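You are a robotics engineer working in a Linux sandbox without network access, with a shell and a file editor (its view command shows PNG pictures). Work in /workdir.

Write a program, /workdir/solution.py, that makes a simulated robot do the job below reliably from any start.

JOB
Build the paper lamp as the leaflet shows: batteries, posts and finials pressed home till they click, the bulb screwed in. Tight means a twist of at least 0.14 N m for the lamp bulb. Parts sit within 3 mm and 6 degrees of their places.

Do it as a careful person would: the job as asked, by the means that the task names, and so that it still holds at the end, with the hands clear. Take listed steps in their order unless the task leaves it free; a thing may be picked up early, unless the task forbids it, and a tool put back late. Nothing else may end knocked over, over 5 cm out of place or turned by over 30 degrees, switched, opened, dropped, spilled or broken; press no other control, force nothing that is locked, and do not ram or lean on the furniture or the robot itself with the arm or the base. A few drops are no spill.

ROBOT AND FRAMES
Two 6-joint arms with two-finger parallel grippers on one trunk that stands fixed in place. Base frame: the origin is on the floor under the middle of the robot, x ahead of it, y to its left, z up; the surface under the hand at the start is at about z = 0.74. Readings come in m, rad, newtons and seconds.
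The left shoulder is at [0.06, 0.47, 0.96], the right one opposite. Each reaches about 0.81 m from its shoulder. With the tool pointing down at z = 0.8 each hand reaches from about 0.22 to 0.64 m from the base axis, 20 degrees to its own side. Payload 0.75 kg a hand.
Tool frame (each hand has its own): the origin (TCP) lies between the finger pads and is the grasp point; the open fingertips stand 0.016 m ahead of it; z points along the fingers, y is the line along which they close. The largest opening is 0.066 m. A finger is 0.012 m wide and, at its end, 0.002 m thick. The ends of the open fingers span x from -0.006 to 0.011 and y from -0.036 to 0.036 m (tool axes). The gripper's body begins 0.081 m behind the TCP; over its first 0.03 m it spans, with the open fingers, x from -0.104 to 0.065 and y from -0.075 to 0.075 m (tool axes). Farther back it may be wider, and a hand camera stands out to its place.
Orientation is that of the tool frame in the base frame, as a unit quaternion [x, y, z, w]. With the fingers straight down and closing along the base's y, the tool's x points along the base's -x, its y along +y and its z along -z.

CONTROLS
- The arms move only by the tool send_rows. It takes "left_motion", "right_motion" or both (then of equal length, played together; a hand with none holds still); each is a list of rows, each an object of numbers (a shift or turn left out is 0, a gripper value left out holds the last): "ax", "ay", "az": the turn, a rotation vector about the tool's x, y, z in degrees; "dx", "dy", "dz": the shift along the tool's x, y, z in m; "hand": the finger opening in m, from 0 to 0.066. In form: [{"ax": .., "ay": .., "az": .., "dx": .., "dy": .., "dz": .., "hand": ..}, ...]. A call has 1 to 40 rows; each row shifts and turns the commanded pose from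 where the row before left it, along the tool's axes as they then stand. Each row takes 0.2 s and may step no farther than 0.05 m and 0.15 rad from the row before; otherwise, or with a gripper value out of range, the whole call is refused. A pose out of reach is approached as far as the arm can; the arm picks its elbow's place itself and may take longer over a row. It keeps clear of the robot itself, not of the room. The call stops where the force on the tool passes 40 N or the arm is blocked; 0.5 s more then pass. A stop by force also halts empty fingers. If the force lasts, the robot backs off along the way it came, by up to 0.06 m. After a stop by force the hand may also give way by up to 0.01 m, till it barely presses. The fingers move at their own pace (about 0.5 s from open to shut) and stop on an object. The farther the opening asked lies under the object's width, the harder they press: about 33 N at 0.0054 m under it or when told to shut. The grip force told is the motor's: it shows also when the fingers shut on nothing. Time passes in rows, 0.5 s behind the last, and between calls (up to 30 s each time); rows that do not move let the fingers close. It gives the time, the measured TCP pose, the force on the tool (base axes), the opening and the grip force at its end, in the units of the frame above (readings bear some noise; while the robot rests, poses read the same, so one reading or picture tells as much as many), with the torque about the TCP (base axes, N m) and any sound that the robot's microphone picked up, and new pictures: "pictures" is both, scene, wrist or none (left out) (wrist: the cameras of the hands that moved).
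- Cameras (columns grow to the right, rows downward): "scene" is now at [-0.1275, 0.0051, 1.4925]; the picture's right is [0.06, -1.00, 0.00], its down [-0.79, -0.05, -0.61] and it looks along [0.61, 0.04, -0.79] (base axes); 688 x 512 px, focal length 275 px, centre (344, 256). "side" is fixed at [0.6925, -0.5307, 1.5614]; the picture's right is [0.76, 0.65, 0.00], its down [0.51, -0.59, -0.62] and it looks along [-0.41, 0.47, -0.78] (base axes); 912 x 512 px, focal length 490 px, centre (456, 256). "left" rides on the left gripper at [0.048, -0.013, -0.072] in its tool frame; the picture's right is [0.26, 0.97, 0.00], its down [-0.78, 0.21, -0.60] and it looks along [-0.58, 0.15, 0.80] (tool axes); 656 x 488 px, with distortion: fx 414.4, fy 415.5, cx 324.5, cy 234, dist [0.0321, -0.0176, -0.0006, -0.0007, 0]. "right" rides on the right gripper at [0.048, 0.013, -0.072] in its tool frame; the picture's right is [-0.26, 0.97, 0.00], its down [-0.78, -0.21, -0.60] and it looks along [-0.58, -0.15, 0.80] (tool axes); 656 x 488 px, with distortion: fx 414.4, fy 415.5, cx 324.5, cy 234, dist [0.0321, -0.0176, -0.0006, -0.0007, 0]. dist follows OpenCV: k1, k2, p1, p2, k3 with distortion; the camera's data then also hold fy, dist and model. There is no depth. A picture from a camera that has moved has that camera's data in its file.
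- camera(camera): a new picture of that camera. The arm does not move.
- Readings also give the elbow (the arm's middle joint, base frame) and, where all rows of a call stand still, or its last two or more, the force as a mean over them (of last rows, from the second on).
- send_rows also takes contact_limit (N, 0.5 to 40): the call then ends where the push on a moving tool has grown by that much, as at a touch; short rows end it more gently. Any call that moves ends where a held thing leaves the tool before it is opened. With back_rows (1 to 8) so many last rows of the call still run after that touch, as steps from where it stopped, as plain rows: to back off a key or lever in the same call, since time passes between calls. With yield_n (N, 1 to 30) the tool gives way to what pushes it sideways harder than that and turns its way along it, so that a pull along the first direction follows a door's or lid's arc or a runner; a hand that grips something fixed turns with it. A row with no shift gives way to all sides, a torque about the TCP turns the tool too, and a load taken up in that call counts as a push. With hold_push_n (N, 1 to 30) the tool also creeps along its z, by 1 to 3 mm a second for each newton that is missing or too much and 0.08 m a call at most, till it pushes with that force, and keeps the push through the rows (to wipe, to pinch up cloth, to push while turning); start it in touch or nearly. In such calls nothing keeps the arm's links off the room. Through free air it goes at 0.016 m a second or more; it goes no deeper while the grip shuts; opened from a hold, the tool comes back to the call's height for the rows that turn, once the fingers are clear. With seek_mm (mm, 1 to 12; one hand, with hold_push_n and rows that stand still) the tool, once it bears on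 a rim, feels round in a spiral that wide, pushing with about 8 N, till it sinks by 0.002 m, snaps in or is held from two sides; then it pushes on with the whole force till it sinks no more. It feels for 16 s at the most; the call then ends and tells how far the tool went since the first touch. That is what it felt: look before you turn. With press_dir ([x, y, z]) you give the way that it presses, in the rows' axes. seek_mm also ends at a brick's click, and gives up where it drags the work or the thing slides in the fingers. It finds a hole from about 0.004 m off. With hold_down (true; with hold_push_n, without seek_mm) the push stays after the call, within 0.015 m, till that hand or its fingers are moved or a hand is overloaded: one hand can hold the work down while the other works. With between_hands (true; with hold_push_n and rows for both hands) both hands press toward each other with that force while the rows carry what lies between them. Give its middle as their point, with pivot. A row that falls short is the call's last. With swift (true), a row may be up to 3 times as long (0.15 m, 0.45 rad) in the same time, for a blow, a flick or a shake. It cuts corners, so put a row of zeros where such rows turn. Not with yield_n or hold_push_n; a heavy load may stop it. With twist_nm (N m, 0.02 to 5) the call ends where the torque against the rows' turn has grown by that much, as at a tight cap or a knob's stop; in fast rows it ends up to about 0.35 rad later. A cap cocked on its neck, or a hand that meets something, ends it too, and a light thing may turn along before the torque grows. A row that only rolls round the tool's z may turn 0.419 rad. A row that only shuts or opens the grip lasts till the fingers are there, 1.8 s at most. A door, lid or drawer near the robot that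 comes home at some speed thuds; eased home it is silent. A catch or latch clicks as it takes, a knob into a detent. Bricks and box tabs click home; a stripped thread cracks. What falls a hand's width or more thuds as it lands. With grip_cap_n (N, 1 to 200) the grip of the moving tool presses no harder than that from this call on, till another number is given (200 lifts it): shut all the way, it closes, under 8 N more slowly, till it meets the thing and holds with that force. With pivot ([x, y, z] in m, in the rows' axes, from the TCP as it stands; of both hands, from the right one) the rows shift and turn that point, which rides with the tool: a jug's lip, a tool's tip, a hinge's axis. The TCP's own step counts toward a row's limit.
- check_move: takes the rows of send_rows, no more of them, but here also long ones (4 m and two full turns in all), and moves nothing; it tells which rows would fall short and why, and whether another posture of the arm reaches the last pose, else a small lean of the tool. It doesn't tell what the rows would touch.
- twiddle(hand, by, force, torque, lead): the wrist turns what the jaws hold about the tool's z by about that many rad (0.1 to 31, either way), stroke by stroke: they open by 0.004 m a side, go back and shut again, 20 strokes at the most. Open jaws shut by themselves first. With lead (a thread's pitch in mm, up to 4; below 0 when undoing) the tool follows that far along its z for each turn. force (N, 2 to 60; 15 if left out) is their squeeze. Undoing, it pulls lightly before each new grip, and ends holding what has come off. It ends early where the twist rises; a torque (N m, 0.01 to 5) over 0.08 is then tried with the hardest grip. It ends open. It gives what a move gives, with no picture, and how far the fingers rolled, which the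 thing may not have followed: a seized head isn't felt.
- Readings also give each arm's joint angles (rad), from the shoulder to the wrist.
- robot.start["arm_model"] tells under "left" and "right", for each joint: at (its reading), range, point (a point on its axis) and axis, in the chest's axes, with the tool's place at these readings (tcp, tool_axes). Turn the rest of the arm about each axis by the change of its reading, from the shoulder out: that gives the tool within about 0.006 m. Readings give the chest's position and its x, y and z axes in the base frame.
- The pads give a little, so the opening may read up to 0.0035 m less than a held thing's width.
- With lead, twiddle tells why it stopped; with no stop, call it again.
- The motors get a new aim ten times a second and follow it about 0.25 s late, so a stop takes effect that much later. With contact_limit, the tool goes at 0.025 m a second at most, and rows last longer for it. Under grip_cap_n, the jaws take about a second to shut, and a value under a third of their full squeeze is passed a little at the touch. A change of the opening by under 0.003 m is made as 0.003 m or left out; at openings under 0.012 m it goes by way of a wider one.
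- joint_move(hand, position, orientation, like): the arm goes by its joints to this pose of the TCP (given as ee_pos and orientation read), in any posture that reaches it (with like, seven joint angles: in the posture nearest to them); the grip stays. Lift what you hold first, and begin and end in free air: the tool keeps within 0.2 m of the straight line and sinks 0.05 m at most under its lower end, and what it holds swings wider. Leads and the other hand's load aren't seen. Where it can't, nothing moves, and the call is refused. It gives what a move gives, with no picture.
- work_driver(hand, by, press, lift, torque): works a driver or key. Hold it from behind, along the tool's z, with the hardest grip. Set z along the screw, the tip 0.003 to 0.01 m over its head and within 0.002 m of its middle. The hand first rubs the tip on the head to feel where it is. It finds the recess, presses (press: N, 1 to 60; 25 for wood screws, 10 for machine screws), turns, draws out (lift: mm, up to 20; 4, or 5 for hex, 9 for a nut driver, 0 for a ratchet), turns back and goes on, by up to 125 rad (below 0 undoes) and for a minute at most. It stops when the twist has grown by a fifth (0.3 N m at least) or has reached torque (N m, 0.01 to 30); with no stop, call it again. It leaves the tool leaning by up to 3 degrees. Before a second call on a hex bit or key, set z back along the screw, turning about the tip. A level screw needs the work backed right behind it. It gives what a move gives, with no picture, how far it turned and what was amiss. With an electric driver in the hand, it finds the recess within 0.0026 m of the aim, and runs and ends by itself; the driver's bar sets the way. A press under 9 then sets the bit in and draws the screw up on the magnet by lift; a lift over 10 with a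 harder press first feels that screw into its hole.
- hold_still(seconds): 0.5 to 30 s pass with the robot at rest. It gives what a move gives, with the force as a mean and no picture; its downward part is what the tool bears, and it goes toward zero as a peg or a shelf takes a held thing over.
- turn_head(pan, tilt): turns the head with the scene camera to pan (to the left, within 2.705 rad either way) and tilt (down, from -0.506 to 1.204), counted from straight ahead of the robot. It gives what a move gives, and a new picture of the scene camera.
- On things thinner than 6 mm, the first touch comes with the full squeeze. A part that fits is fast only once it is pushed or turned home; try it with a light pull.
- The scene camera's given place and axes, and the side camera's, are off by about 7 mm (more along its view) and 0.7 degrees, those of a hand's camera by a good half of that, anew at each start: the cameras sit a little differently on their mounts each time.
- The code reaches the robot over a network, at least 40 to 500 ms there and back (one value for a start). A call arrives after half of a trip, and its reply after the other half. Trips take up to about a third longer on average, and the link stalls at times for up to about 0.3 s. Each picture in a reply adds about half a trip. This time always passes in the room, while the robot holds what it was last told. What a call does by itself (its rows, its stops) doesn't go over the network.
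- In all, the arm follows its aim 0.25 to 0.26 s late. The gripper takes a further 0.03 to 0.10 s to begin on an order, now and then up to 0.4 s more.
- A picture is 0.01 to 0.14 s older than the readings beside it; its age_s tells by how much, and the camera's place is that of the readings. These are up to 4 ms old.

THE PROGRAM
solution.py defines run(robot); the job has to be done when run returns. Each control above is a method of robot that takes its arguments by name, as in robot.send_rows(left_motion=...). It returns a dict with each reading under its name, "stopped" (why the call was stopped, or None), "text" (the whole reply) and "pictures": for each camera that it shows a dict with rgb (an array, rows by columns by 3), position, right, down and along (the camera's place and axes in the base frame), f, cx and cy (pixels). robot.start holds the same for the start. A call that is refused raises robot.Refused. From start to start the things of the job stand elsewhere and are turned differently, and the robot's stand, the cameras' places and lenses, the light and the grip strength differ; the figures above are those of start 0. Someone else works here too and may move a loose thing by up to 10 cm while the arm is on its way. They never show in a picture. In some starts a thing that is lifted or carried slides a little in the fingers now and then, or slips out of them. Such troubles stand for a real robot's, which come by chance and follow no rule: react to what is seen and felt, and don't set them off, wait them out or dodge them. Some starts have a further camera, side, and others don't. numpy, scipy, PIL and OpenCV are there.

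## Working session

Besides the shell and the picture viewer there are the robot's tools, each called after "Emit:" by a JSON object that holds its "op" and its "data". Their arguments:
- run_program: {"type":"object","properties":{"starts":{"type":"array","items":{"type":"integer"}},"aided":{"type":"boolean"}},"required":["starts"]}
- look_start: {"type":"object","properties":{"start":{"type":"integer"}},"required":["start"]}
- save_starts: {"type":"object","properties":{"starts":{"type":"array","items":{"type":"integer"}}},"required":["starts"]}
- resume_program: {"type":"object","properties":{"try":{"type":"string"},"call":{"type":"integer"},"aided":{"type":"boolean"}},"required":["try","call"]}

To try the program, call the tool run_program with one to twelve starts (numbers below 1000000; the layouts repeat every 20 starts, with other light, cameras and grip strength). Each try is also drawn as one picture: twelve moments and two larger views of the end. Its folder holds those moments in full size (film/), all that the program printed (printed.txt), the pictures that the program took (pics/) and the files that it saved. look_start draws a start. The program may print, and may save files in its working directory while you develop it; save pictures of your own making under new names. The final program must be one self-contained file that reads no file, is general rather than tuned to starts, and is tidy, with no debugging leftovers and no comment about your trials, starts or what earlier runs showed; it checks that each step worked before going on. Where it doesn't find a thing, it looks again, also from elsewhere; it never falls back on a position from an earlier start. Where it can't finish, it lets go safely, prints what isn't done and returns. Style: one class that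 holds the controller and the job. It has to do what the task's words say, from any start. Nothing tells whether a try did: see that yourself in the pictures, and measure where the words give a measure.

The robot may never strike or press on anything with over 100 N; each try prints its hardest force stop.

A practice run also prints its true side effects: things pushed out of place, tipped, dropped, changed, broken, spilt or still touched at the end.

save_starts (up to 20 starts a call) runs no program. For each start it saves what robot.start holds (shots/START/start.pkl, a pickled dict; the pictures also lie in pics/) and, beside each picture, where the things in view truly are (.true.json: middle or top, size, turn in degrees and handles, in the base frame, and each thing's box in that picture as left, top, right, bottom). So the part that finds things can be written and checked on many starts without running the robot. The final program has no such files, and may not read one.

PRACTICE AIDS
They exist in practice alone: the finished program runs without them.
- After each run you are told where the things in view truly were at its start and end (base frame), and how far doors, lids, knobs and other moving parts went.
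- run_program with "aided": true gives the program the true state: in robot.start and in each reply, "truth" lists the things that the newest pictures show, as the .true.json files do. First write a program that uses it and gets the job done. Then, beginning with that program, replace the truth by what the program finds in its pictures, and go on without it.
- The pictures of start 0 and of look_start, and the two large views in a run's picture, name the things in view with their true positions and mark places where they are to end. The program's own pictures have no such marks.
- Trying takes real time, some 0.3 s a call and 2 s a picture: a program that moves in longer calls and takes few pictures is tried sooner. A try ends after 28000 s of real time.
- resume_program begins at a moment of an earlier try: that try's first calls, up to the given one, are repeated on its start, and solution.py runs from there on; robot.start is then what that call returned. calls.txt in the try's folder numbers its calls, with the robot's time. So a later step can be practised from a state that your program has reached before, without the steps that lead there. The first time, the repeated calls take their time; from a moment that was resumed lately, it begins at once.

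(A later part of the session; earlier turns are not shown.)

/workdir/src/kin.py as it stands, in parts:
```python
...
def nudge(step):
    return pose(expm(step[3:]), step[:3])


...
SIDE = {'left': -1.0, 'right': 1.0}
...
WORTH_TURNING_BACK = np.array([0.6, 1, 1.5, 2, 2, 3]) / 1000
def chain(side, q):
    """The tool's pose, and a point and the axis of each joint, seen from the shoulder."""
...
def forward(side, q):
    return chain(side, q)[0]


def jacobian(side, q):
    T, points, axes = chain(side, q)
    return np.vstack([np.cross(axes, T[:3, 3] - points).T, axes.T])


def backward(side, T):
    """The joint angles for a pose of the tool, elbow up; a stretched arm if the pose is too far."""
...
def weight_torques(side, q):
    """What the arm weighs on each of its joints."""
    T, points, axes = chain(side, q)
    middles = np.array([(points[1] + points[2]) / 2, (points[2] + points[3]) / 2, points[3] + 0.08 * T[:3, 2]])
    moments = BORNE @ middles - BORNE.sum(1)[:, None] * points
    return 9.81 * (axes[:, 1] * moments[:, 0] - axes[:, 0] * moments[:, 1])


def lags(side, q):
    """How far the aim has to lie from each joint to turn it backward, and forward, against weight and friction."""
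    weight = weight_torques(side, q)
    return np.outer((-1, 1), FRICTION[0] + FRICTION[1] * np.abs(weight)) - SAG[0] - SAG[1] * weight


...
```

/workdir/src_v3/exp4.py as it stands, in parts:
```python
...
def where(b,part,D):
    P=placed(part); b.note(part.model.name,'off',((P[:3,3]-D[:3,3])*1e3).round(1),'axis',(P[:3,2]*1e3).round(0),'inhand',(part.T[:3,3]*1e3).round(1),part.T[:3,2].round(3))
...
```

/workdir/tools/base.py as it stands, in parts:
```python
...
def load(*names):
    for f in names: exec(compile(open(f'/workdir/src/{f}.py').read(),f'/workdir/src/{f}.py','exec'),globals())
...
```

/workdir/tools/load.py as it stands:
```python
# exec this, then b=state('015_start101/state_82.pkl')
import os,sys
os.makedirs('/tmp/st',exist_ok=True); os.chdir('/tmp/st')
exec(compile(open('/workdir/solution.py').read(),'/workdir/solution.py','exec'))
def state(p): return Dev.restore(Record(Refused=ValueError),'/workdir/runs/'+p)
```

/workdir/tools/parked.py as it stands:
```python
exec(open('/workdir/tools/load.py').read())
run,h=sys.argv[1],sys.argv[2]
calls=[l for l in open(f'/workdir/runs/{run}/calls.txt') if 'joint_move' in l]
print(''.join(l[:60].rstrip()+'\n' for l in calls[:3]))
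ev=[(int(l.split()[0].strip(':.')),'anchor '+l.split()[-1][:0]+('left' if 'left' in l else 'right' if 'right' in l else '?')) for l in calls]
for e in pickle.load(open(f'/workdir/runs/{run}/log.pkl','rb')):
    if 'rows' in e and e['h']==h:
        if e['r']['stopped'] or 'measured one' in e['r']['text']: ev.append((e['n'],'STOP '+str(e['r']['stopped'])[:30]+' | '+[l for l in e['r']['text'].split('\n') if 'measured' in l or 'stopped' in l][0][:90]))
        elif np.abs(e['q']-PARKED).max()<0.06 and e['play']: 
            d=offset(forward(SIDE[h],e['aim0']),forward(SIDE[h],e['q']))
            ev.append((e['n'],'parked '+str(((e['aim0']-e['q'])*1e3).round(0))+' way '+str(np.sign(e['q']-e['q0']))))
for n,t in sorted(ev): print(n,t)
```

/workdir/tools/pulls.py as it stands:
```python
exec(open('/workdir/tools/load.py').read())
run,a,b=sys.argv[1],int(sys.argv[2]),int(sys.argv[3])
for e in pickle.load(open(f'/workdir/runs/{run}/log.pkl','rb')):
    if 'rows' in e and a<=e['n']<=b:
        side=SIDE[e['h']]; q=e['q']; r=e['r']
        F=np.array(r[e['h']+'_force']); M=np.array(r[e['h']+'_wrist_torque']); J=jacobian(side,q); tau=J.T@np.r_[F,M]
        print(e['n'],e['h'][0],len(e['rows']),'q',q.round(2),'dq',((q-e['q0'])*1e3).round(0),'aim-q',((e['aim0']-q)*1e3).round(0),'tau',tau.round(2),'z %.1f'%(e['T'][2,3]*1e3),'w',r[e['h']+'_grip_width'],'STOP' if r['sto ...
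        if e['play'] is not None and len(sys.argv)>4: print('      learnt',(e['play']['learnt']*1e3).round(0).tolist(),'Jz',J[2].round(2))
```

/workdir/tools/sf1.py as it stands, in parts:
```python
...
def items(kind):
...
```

```bash
cd /workdir && grep -n "REPLY" runs/017_start132/dev.txt | grep -v "heard" | cut -c1-330; grep joint_move runs/017_start132/calls.txt; python3 tools/parked.py 017_start132 left | tail -n +5; python3 tools/pulls.py 017_start132 186 230 | cut -c1-150
```

```text
180:[198 340] REPLY send_rows stopped in row 6 (left hand): the force on the tool passed its limit at 40 N (the readings are from after the stop); the commanded pose is now the measured one
512:[602 1091] REPLY send_rows right hand out of reach, approached as far as the arm can: row 1 (row 1: the arm is stretched; short by 0.005 m and 0.0 rad)
3 5.5 s joint_move
5 8.4 s joint_move
204 355.5 s joint_move
604 1093.7 s joint_move
880 1599.6 s joint_move
2 parked [ 3. -5.  2. -7. -2.  3.] way [-1. -1.  1.  1. -1. -1.]
3 anchor ?
5 anchor ?
26 parked [  7. -21.  -2.  -2.   0.   6.] way [ 1. -1.  1.  1.  1.  1.]
60 parked [ -7. -27.   6.   5.   1.  -6.] way [-1. -1.  1.  1.  1. -1.]
134 parked [  2. -27.   7.  -2.  -1.   8.] way [ 1. -1.  1. -1.  1.  1.]
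177 parked [-10. -21.  -0.   5.   1.  -8.] way [-1. -1.  1.  1.  1. -1.]
198 STOP stopped in row 6 (left hand):  | stopped in row 6 (left hand): the force on the tool passed its limit at 40 N (the readings
204 anchor ?
206 parked [  9. -26.  11.  -6.  -6.  10.] way [-1. -1.  1. -1.  1. -1.]
225 parked [  6. -23.   8.  -6.  -3.   5.] way [ 1. -1.  1. -1.  1.  1.]
358 parked [ -3. -21.   0.   1.   1.  -2.] way [-1. -1.  1.  1.  1. -1.]
443 parked [ -1. -21.   1.  -0.   3.  -2.] way [-1. -1.  1.  1.  1. -1.]
575 parked [  3. -25. -10.  -1.  -1.   2.] way [-1. -1. -1.  1.  1. -1.]
604 anchor ?
635 parked [  7. -23.   7.   1.   1.  15.] way [-1. -1.  1.  1.  1.  1.]
701 parked [ -5. -29.  13.   5.  -1.   2.] way [-1. -1.  1.  1.  1.  1.]
758 parked [  2. -27.  11.  -6.  -3.  -5.] way [ 1. -1.  1. -1.  1. -1.]
836 parked [  2. -31.  11.  -0.  -1.  -2.] way [ 1. -1.  1. -1.  1. -1.]
878 parked [  8. -25.  16.  -5.  -5.   5.] way [ 1. -1.  1. -1.  1.  1.]
880 anchor ?
931 parked [ -7. -20.  15.  -0.  -5.  -6.] way [-1. -1.  1. -1.  1.  1.]
972 parked [ -5. -16.  -5.  -1.  -7.  -6.] way [-1. -1. -1. -1.  1.  1.]
1003 parked [ -8. -20.   1.  -1. -13. -10.] way [ 1. -1. -1. -1.  1.  1.]
1030 parked [-10. -21.  19.   2.  -8. -14.] way [-1. -1.  1.  1.  1. -1.]
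186 r 1 q [ 0.75  1.04  0.84  0.34  1.29 -1.82] dq [ 0. -4.  7.  1. -3. -3.] aim-q [  2. -54.   8.   6.  -7.  -4.] tau [-0.79 -1.03 -1.61 -0.08 -1.3  
187 r 4 q [ 0.75  1.02  0.83  0.34  1.32 -1.82] dq [ -0. -24. -12.  -1.  29.   7.] aim-q [  2. -58.  -4.  -1.  -1.   5.] tau [-0.05  3.66  0.66 -0.24 
188 r 4 q [ 0.75  1.    0.83  0.33  1.35 -1.81] dq [  1. -23.  -2.  -6.  24.   7.] aim-q [  1. -57.  -2.   3.   4.   9.] tau [-1.44  1.52 -2.41 -0.21 
190 r 29 q [ 0.76 -0.45  1.74  0.    1.65  0.4 ] dq [    8. -1442.   912.  -332.   307.  2210.] aim-q [ -6. -27.   9.  -3.  -1.   1.] tau [ 0.14 -0.22
191 l 16 q [ 0.83  0.81  1.19 -0.32  0.59  0.49] dq [   77.  1272.  -569.  -319. -1059.    87.] aim-q [  3.  -3. -18.  -4.  -9.  -2.] tau [-1.28  0.89
193 l 4 q [ 0.82  0.9   1.1  -0.31  0.59  0.47] dq [ -9.  79. -80.   8.  -3. -20.] aim-q [ -3.  -6. -17.   5.  -4.  -0.] tau [-0.58  0.33  5.15  0.15 
195 l 3 q [ 0.81  0.95  1.04 -0.3   0.6   0.46] dq [ -5.  53. -61.  11.   8.  -9.] aim-q [ -2.  -8. -13.   1.  -3.  -1.] tau [-0.74  1.25  5.6   0.11 
196 l 1 q [ 0.82  0.95  1.04 -0.3   0.6   0.46] dq [ 0.  0. -0.  0. -0.  0.] aim-q [ -2.  -9. -12.   1.  -2.  -1.] tau [ 0.1  -1.04  2.21  0.17  2.11 
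197 l 5 q [ 0.82  0.95  1.03 -0.3   0.6   0.46] dq [ 0. -0. -1. -5.  1.  4.] aim-q [ -0. -84. -23.  -1.  -8.  -4.] tau [ 1.25  9.13  1.88  0.52 -0.98 
198 l 28 q [ 0.8   0.95  1.04 -0.19  0.56  0.26] dq [ -19.   -2.    8.  110.  -40. -206.] aim-q [ -65.   14. -125.  586.  116. -950.] tau [-0.31 -0.74
199 l 24 q [ 0.73  1.    0.94  0.38  0.69 -0.7 ] dq [ -67.   50. -106.  574.  126. -960.] aim-q [ 2. -7. -8.  0. -5.  7.] tau [ 1.1   3.73  5.05 -0.39
200 l 1 q [ 0.73  1.    0.94  0.38  0.69 -0.71] dq [-1.  0. -1.  3.  2. -7.] aim-q [  1. -32.  -6.  -2.  -6.   7.] tau [ 1.27  8.52  7.02 -0.48  2.77 
201 l 2 q [ 0.73  1.    0.93  0.39  0.69 -0.72] dq [-0. -1. -7.  9.  1. -9.] aim-q [  1. -31.   2. -11.  -7.  16.] tau [-0.54  2.56 -0.6  -0.17 -1.23 
202 l 4 q [ 0.71  0.84  1.08  0.43  0.68 -0.77] dq [ -20. -163.  155.   40.  -15.  -54.] aim-q [ -1. -32.   7. -13.  -6.  15.] tau [-0.91  0.11 -5.49 
203 l 18 q [0.89 0.67 1.19 0.11 0.63 1.84] dq [ 181. -167.  104. -323.  -48. 2616.] aim-q [  1. -24.  -6.  -5.  10.  15.] tau [-0.57 -0.05 -5.51  0.09
206 l 18 q [ 0.74 -0.45  1.74  0.    1.66  0.39] dq [ -153. -1114.   545.   -95.  1028. -1473.] aim-q [  9. -26.  11.  -6.  -6.  10.] tau [ 0.47 -0.24
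207 r 29 q [ 0.97  0.76  1.4  -1.51  0.51 -1.35] dq [  210.  1214.  -355. -1511. -1149. -1756.] aim-q [ -1. -22.  -2.  -6.  -3.   2.] tau [-1.62 -2.91
208 r 1 q [ 0.97  0.77  1.39 -1.51  0.5  -1.36] dq [ 1.  1. -3.  7. -0. -7.] aim-q [ -1. -30.  -3.  -9.   0.   7.] tau [-1.36  0.05  3.    0.56  1.01 
209 l 19 q [ 0.48  0.7   1.23  0.58  1.15 -1.17] dq [ -260.  1149.  -517.   580.  -511. -1553.] aim-q [ -4.  -7. -10.  10.  -5.  -4.] tau [ 2.12  0.62
212 r 5 q [ 0.94  0.79  1.32 -1.16  0.48 -1.69] dq [ -24.   19.  -61.  343.  -28. -328.] aim-q [ -5. -21.  -5.  -6.  -0.   5.] tau [-1.03 -0.78  2.92 
215 r 11 q [ 0.94  0.79  1.32 -1.2   0.47 -1.66] dq [  1.   7.   5. -46.  -6.  46.] aim-q [ -5.  -9.  12. -10. -12.  13.] tau [ 0.13 -5.81 -2.82 -0.45
218 r 6 q [ 0.94  0.8   1.31 -1.16  0.47 -1.69] dq [  3.   6.  -4.  39.   6. -31.] aim-q [ -3.   1.  14. -21.  -6.  32.] tau [-0.52 -7.34 -0.13 -0.21 
219 r 1 q [ 0.94  0.8   1.31 -1.13  0.48 -1.72] dq [ -1.   0.  -8.  34.   7. -31.] aim-q [  1. -21.   7. -26.  -8.  31.] tau [-1.71 -2.18  2.31  0.26 
222 r 1 q [ 0.94  0.8   1.3  -1.1   0.48 -1.75] dq [  2.  -0.  -1.  22.   3. -20.] aim-q [ -2. -20.  -0. -15.  -4.  20.] tau [-0.81 -1.7   2.74  0.22 
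223 r 2 q [ 0.94  0.8   1.3  -1.1   0.48 -1.75] dq [ 0.  0. -1.  5.  0.  2.] aim-q [ -2. -20.   0. -20.  -5.  18.] tau [-1.75 -1.48  2.37  0.16  1.95 
224 r 5 q [ 0.98  0.7   1.43 -1.13  0.5  -1.7 ] dq [  38. -107.  126.  -31.   19.   51.] aim-q [ -2. -67.  15.  -8.   0.   9.] tau [ 1.77  3.09 -2.46 
225 l 19 q [ 0.75 -0.45  1.74  0.    1.65  0.4 ] dq [  271. -1152.   516.  -583.   513.  1565.] aim-q [  6. -23.   8.  -6.  -3.   5.] tau [ 0.12 -0.52
226 r 32 q [ 0.59  0.91  0.91  0.65  1.03 -1.34] dq [-387.  219. -523. 1782.  524.  351.] aim-q [ -6. -26.  19.  10.  -9.  -5.] tau [ 0.09 -3.29 -2.67
228 r 3 q [ 0.62  0.98  0.84  0.64  1.02 -1.31] dq [ 29.  70. -75. -13.  -7.  33.] aim-q [ -1. -33.  18.  10. -19. -12.] tau [ 2.6   1.    5.23 -0.31 
230 r 2 q [ 0.63  1.02  0.8   0.63  1.   -1.3 ] dq [ 16.  34. -35.  -2. -14.  12.] aim-q [ -3. -32.  18.  18. -18. -15.] tau [ 2.29  1.54  5.28 -0.43 
```

```bash
cd /workdir && cat > tools/lagtune.py <<'EOF'
exec(open('/workdir/src/kin.py').read())
import pickle,glob,sys,itertools
np.set_printoptions(precision=2,suppress=True,linewidth=220)
seqs=[]
for d in sorted(glob.glob('/workdir/runs/01[578]_*')):
    L=pickle.load(open(d+'/log.pkl','rb'))
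    if not any(e.get('play') for e in L): continue
    anch=[int(l.split()[0]) for l in open(d+'/calls.txt') if 'joint_move' in l]
    dirty={'left':False,'right':False}; own={'left':True,'right':True}; S={'left':[],'right':[]}
    for e in L:
        if 'n' not in e: continue
        h=e['h']; o='left' if h=='right' else 'right'
        if e['r']['stopped']: dirty[o]=True; own[h]=True
        elif 'out of reach' in e['r']['text']: own[h]=True
        elif e['play']:
            p=np.vstack([e['q0'],e['play']['path']]); side=SIDE[h]
            way=np.zeros(6); reached=p[0].copy()
            for q in p[1:]:
                st=q-reached; going=(np.abs(st)>WORTH_TURNING_BACK)|(st*way>0); way=np.where(going,np.sign(st),way); reached=np.where(going,q,reached)
            lo,hi=lags(side,e['q'])
            S[h].append(dict(dist=np.abs(p[-1]-p[0]).max(),way=way,valid=((e['q']-e['q0'])*way>0.0015),res=e['aim0']-e['q']-np.where(way>0,hi,lo),rest=not e['rows'][-1],free=e['play']['free'],clean=not dirty[h] and not own[h],J=jacobian(side,e['q'])[:3],q=e['q'],w=weight_torques(side,e['q'])))
        if e['n']+1 in anch and own[h]: own[h]=dirty[h]=False
    seqs+=[(d[-12:]+h[0],s) for h,s in S.items()]
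pickle.dump(seqs,open('/tmp/seqs.pkl','wb'))
def score(a,b,u,fade,fast,show=False):
    E=[];
    for name,s in seqs:
        learnt=np.zeros((2,6)); usual=np.zeros((2,6))
        for r in s:
            learnt=usual+(learnt-usual)*np.exp(-fade*r['dist'])
            if not r['free'] or not r['clean']: continue
            miss=(r['res']-np.where(r['way']>0,learnt[1],learnt[0]))*r['valid']
            if r['rest']: E.append(np.linalg.norm(r['J']@miss))
            lesson=np.clip(miss,-0.02,0.02)*np.where([r['way']<0,r['way']>0],a,b)*(1 if r['rest'] else fast)
            learnt=learnt+lesson; usual=usual+u*lesson
    E=np.array(E)*1e3
    return np.minimum(E,5).mean(),np.median(E),np.percentile(E,90),len(E)
print('none',score(0,0,0,2,0)); print('old',score(.3,0,0,2,0)); print('now',score(.72,.52,.25,2,1))
x=np.array([.6,.3,.25,2,.5]); best=score(*x)[0]
for sc in (1,1,.5,.5):
    for i,st in enumerate((.15,.15,.1,1,.25)):
        for sg in(1,-1):
            y=x.copy(); y[i]=max(y[i]+sg*sc*st,0); v=score(*y)[0]
            if v<best: best,x=v,y; break
    print(x,score(*x))
for j in range(6):
  for rest in (True,False):
    out=[]
    for sg in(-1,1):
        v=np.array([r['res'][j] for _,s in seqs for r in s if r['clean'] and r['free'] and r['valid'][j] and r['way'][j]==sg and r['rest']==rest])*1e3
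        out.append('%.1f ±%.1f (%d)'%(np.median(v),1.48*np.median(np.abs(v-np.median(v))),len(v)))
    print(j,rest,*out)
EOF
python3 tools/lagtune.py
```

```text
none (np.float64(1.9056459178460488), np.float64(1.7098837257288464), np.float64(3.5648428338110967), 1762)
old (np.float64(1.7317506889040801), np.float64(1.5416149213826462), np.float64(3.2670519864646934), 1762)
now (np.float64(1.3858804527101745), np.float64(1.1814145348641722), np.float64(2.6159656432700995), 1762)
[0.6  0.3  0.35 2.   0.5 ] (np.float64(1.362363088516988), np.float64(1.1854160486032965), np.float64(2.5223086658879423), 1762)
[0.6  0.45 0.45 2.   0.5 ] (np.float64(1.3544832880218964), np.float64(1.1650689580272102), np.float64(2.4845070088118297), 1762)
[0.6  0.45 0.45 2.   0.62] (np.float64(1.3520847663445221), np.float64(1.152503433754934), np.float64(2.4867026865696165), 1762)
[0.6  0.45 0.4  2.   0.62] (np.float64(1.3512289886962314), np.float64(1.156093288060171), np.float64(2.4962977613652635), 1762)
0 True -0.5 ±2.1 (569) 0.3 ±2.3 (734)
0 False -0.1 ±2.5 (888) -0.3 ±2.5 (901)
1 True 1.7 ±5.0 (269) 0.5 ±3.9 (1046)
1 False 0.9 ±4.2 (885) 0.2 ±4.2 (807)
2 True -2.4 ±7.0 (717) 0.3 ±6.8 (636)
2 False -0.9 ±7.0 (602) 1.0 ±5.6 (989)
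3 True 0.2 ±4.3 (632) 1.0 ±4.2 (680)
3 False 0.1 ±4.2 (828) 1.2 ±4.1 (912)
4 True 0.1 ±5.4 (954) 1.4 ±4.7 (342)
4 False -0.1 ±4.6 (795) 0.5 ±4.5 (842)
5 True -1.0 ±5.2 (632) 2.4 ±5.6 (669)
5 False -1.0 ±5.2 (837) 2.5 ±5.4 (774)
```

```bash
cd /workdir && cat > tools/resets.py <<'EOF'
exec(open('/workdir/src/kin.py').read())
import pickle,glob,sys
np.set_printoptions(precision=1,suppress=True,linewidth=220)
def run(on):
  out={}
  for d in sorted(glob.glob('/workdir/runs/01[578]_*')):
    L=[e for e in pickle.load(open(d+'/log.pkl','rb')) if 'n' in e]
    if not any(e.get('play') for e in L): continue
    anch=[int(l.split()[0]) for l in open(d+'/calls.txt') if 'joint_move' in l]
    C={}; tag={'left':'clean','right':'clean'}; own={'left':True,'right':True}
    for e in L:
        h=e['h']; o='left' if h=='right' else 'right'; side=SIDE[h]
        if h not in C: C[h]=forward(side,e['aim0'])
        else:
            for r in e['rows']:
                v=np.array([r.get(k,0) for k in('dx','dy','dz','ax','ay','az')],float); v[3:]=np.radians(v[3:]); C[h]=C[h]@nudge(v)
        kind='force' if e['r']['stopped'] and 'force' in e['r']['stopped'] else 'blocked' if e['r']['stopped'] else 'short' if 'out of reach' in e['r']['text'] else None
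        if kind:
            C[h]=forward(side,e['q']); own[h]=True; tag[h]='own'
            if tag[o] in('clean',): tag[o]=kind
            if kind in on: C[o]=forward(SIDE[o],np.delete(e['r'][o+'_joint angles'],2))
        elif e['play'] and e['play']['free'] and not e['rows'][-1]:
            p=np.vstack([e['q0'],e['play']['path']]); way=np.zeros(6); reached=p[0].copy()
            for q in p[1:]:
                st=q-reached; going=(np.abs(st)>WORTH_TURNING_BACK)|(st*way>0); way=np.where(going,np.sign(st),way); reached=np.where(going,q,reached)
            lo,hi=lags(side,e['q']); res=(backward(side,C[h])-e['q']-np.where(way>0,hi,lo))*((e['q']-e['q0'])*way>0.0015)
            out.setdefault(tag[h],[]).append(np.linalg.norm(jacobian(side,e['q'])[:3]@res)*1e3)
        if e['n']+1 in anch and own[h]: own[h]=False; tag[h]='clean'; C[h]=forward(side,e['aim0'])
  print(on,{k:'%.2f/%.2f (%d)'%(np.median(v),np.percentile(v,90),len(v)) for k,v in out.items()})
for on in ((),('force',),('force','blocked','short')): run(on)
EOF
python3 tools/resets.py
```

```text
() {'clean': '1.71/3.56 (1762)', 'force': '3.95/15.66 (398)', 'own': '3.51/17.38 (73)', 'blocked': '4.24/8.14 (30)'}
('force',) {'clean': '1.71/3.56 (1762)', 'force': '6.95/12.87 (398)', 'own': '3.51/17.38 (73)', 'blocked': '9.04/17.60 (30)'}
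('force', 'blocked', 'short') {'clean': '1.71/3.56 (1762)', 'force': '6.95/12.87 (398)', 'own': '3.51/17.38 (73)', 'blocked': '9.65/17.60 (30)'}
```

```bash
cd /workdir && cat > tools/resets2.py <<'EOF'
exec(open('/workdir/src/kin.py').read())
import pickle,glob,sys
np.set_printoptions(precision=0,suppress=True,linewidth=220)
for d in sorted(glob.glob('/workdir/runs/01[578]_*')):
    L=[e for e in pickle.load(open(d+'/log.pkl','rb')) if 'n' in e]
    if not any(e.get('play') for e in L): continue
    anch=[int(l.split()[0]) for l in open(d+'/calls.txt') if 'joint_move' in l]
    stops=[i for i,e in enumerate(L) if e['r']['stopped']]
    for i in stops:
        if any(0<L[k]['n']-L[i]['n']<8 for k in stops): continue
        s=L[i]; h='left' if s['h']=='right' else 'right'; side=SIDE[h]
        prev=[e for e in L[:i] if e['h']==h][-1]; nxt=[e for e in L[i:] if e['h']==h]
        q=np.delete(s['r'][h+'_joint angles'],2)
        # residuals before (last 12) and after (first 12 free moves), mapped back to joint offsets at the stop
        def resid(e):
            if not e['play'] or not e['play']['free'] or e['r']['stopped']: return None
            p=np.vstack([e['q0'],e['play']['path']]); way=np.zeros(6); reached=p[0].copy()
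            for x in p[1:]:
                st=x-reached; going=(np.abs(st)>WORTH_TURNING_BACK)|(st*way>0); way=np.where(going,np.sign(st),way); reached=np.where(going,x,reached)
            lo,hi=lags(side,e['q']); ok=(e['q']-e['q0'])*way>0.0015
            # world-frame twist is constant: J_s(q) dq = const
            def Js(x):
                T,pt,ax=chain(side,x); return np.vstack([np.cross(pt,ax).T,ax.T])
            A=np.linalg.solve(Js(e['q']),Js(q))
            return A[ok],(e['aim0']-e['q']-np.where(way>0,hi,lo))[ok]
        def est(es):
            r=[x for x in map(resid,es) if x is not None][:14]
            if len(r)<4: return None
            A=np.vstack([x[0] for x in r]); b=np.hstack([x[1] for x in r]); return np.linalg.solve(A.T@A+0.05*np.eye(6),A.T@b)*1e3
        after=[]
        for e in nxt:
            if e['r']['stopped'] or any(e['n']>L[k]['n']>s['n'] for k in stops) or e['n']-1 in anch: break
            after.append(e)
        a,b=est(after),est([e for e in L[:i] if e['h']==h][::-1])
        if a is not None and b is not None: print(d[-12:],s['n'],h[0],'free' if s['play'] and s['play']['free'] else 'push',s['r']['stopped'][28:40],'lag',(prev['aim0']-q)*1e3,'before',b,'after',a,'q',q.round(1).tolist())
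EOF
python3 tools/resets2.py
```

```text
015_start108 333 l push ): the force lag [ 0. -6. -3.  1. -4.  1.] before [ 2.  3.  1.  0. -3.  3.] after [ 1.  2. -1.  1.  0.  1.] q [0.7, -0.5, 1.8, 0.0, 1.7, 0.4]
017_start123 313 r push : the force  lag [ -5. -16.  -1.   1.  -7.  -3.] before [ 0. -0. -0. -1. -0. -0.] after [ 1. -8.  3.  1. -3.  2.] q [0.8, -0.5, 1.8, 0.0, 1.7, 0.4]
017_start123 1024 l push ): the force lag [ -2.  -6.   8. -11. -14.   5.] before [-2. -4.  7.  0. -7.  1.] after [ -3.   8.   8. -10. -11.   7.] q [1.0, 0.0, 2.0, -0.8, 0.8, -0.1]
017_start132 198 r push : the force  lag [ -5. -22.   4.   2.  -2.  -4.] before [-0. -1.  4.  0. -1. -3.] after [ -9. -14.  -1.   4.   6.  -4.] q [0.8, -0.4, 1.7, -0.0, 1.7, 0.4]
017_start132 869 l push ): the force lag [  0. -17.   2.   4.  -8.  -5.] before [ 1. -5. 10.  3. -7. -3.] after [ 3. 10. -1.  3. -5. -6.] q [0.5, 0.7, 0.9, 0.2, 1.0, -1.5]
017_start137 227 r push : the force  lag [-12. -16.  -3.   6.  -4.  -3.] before [-5.  3. -1.  4. -3. -3.] after [-16.  -8.  -2.  10.   1. -11.] q [0.8, -0.5, 1.8, -0.0, 1.7, 0.4]
017_start139 291 r push : the held t lag [ 0. -8. -1. -0. -5.  6.] before [-1. -1.  3. -0. -1. -1.] after [-4. -1.  1. -1. -7.  0.] q [0.7, -0.5, 1.8, 0.0, 1.7, 0.4]
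017_start139 829 r push : the force  lag [ -8.  -3. -23.  -2.   1.   2.] before [ -5.   6. -10.  -1.   2.   4.] after [ -7.  23. -25.  -2.   7.   2.] q [1.2, 0.7, 0.8, -0.2, 1.0, 1.0]
017_start139 1114 r push : the force  lag [  0. -14.   5.   7.  -0.   4.] before [-0. 11. -3.  0. -8.  1.] after [ 1.  7.  8.  4. -2. -4.] q [0.5, 0.7, 1.2, 1.6, 0.9, 1.9]
017_start139 1201 l push ): the force lag [  3. -10.   0.   3.  -9.  -4.] before [ 0.  9. -4. -0.  0.  2.] after [ 3.  5.  4. -1. -8. -1.] q [0.8, 0.1, 1.9, 0.3, 0.7, -1.0]
018_start123 55 l push ): the force lag [  3. -12.  -3.  -0.  -6.   6.] before [ 4.  1. -0. -1.  2.  6.] after [ 5. -1. -2. -2. -3.  8.] q [0.8, -0.5, 1.8, -0.0, 1.6, 0.4]
018_start123 104 r push : the force  lag [  3. -21.   3.   1.  -5.   5.] before [ 2.  1.  3. -2. -4.  5.] after [ -1. -10.   5.   1.  -2.  -0.] q [0.7, -0.4, 1.7, -0.0, 1.7, 0.4]
018_start123 191 r push : the force  lag [  1. -27.   5. -12. -15.  13.] before [-1.  0. -0. -3. -2.  4.] after [ 1. -1.  6. -7. -4. 11.] q [1.0, 0.8, 1.2, -0.3, 0.7, 1.0]
018_start132 98 r push ): the force lag [ -0. -25. -10.  -4.  -3.  -7.] before [ 2.  1. -4.  3. -1.  5.] after [  1. -16.  -3.  -5.  -3.  -8.] q [0.7, -0.4, 1.8, 0.0, 1.7, 0.4]
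018_start132 259 r push : the force  lag [-13. -31. -20.  -0.   3. -24.] before [ -8. -12. -13.  -0.   4. -16.] after [-12. -27. -11.  -1.   1. -24.] q [0.8, -0.5, 1.8, -0.0, 1.7, 0.4]
018_start137 242 r push : the force  lag [  8. -18. -10.  -3.   5.   8.] before [ 7. -3. -1. -3.  2.  6.] after [  8. -11.  -7.  -2.  10.  12.] q [0.7, -0.5, 1.8, 0.0, 1.6, 0.4]
```

```bash
cd /workdir && ls && wc -l src/*.py && cat build.sh
```

```text
ba.pkl
build.sh
lag.pkl
pics
runs
shots
solution.py
src
src_v1
src_v2
src_v3
start0
tools
v
   631 src/core.py
    71 src/dev.py
    15 src/draw.py
    18 src/exp1.py
    31 src/exp10.py
    17 src/exp11.py
     2 src/exp12.py
    36 src/exp2.py
    26 src/exp3.py
   128 src/exp4.py
    19 src/exp5.py
    82 src/exp6.py
    26 src/exp7.py
    14 src/exp8.py
    17 src/exp9.py
    60 src/explib.py
     1 src/full.py
   672 src/job.py
   180 src/kin.py
    50 src/kin0.py
   206 src/model.py
    38 src/model0.py
    24 src/shapes0.py
    12 src/t1.py
   345 src/vision.py
   325 src/vision0.py
    58 src/ways.py
  3104 total
#!/bin/bash
# build.sh exp -> solution.py with dev harness
cd /workdir/src; cat kin.py vision.py model.py ways.py core.py $( [ -f job.py ] && echo job.py ) draw.py dev.py $(for f in "$@"; do echo $f.py; done) > ../solution.py; python3 -c "import ast;ast.parse(open('../solution.py').read())"
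```

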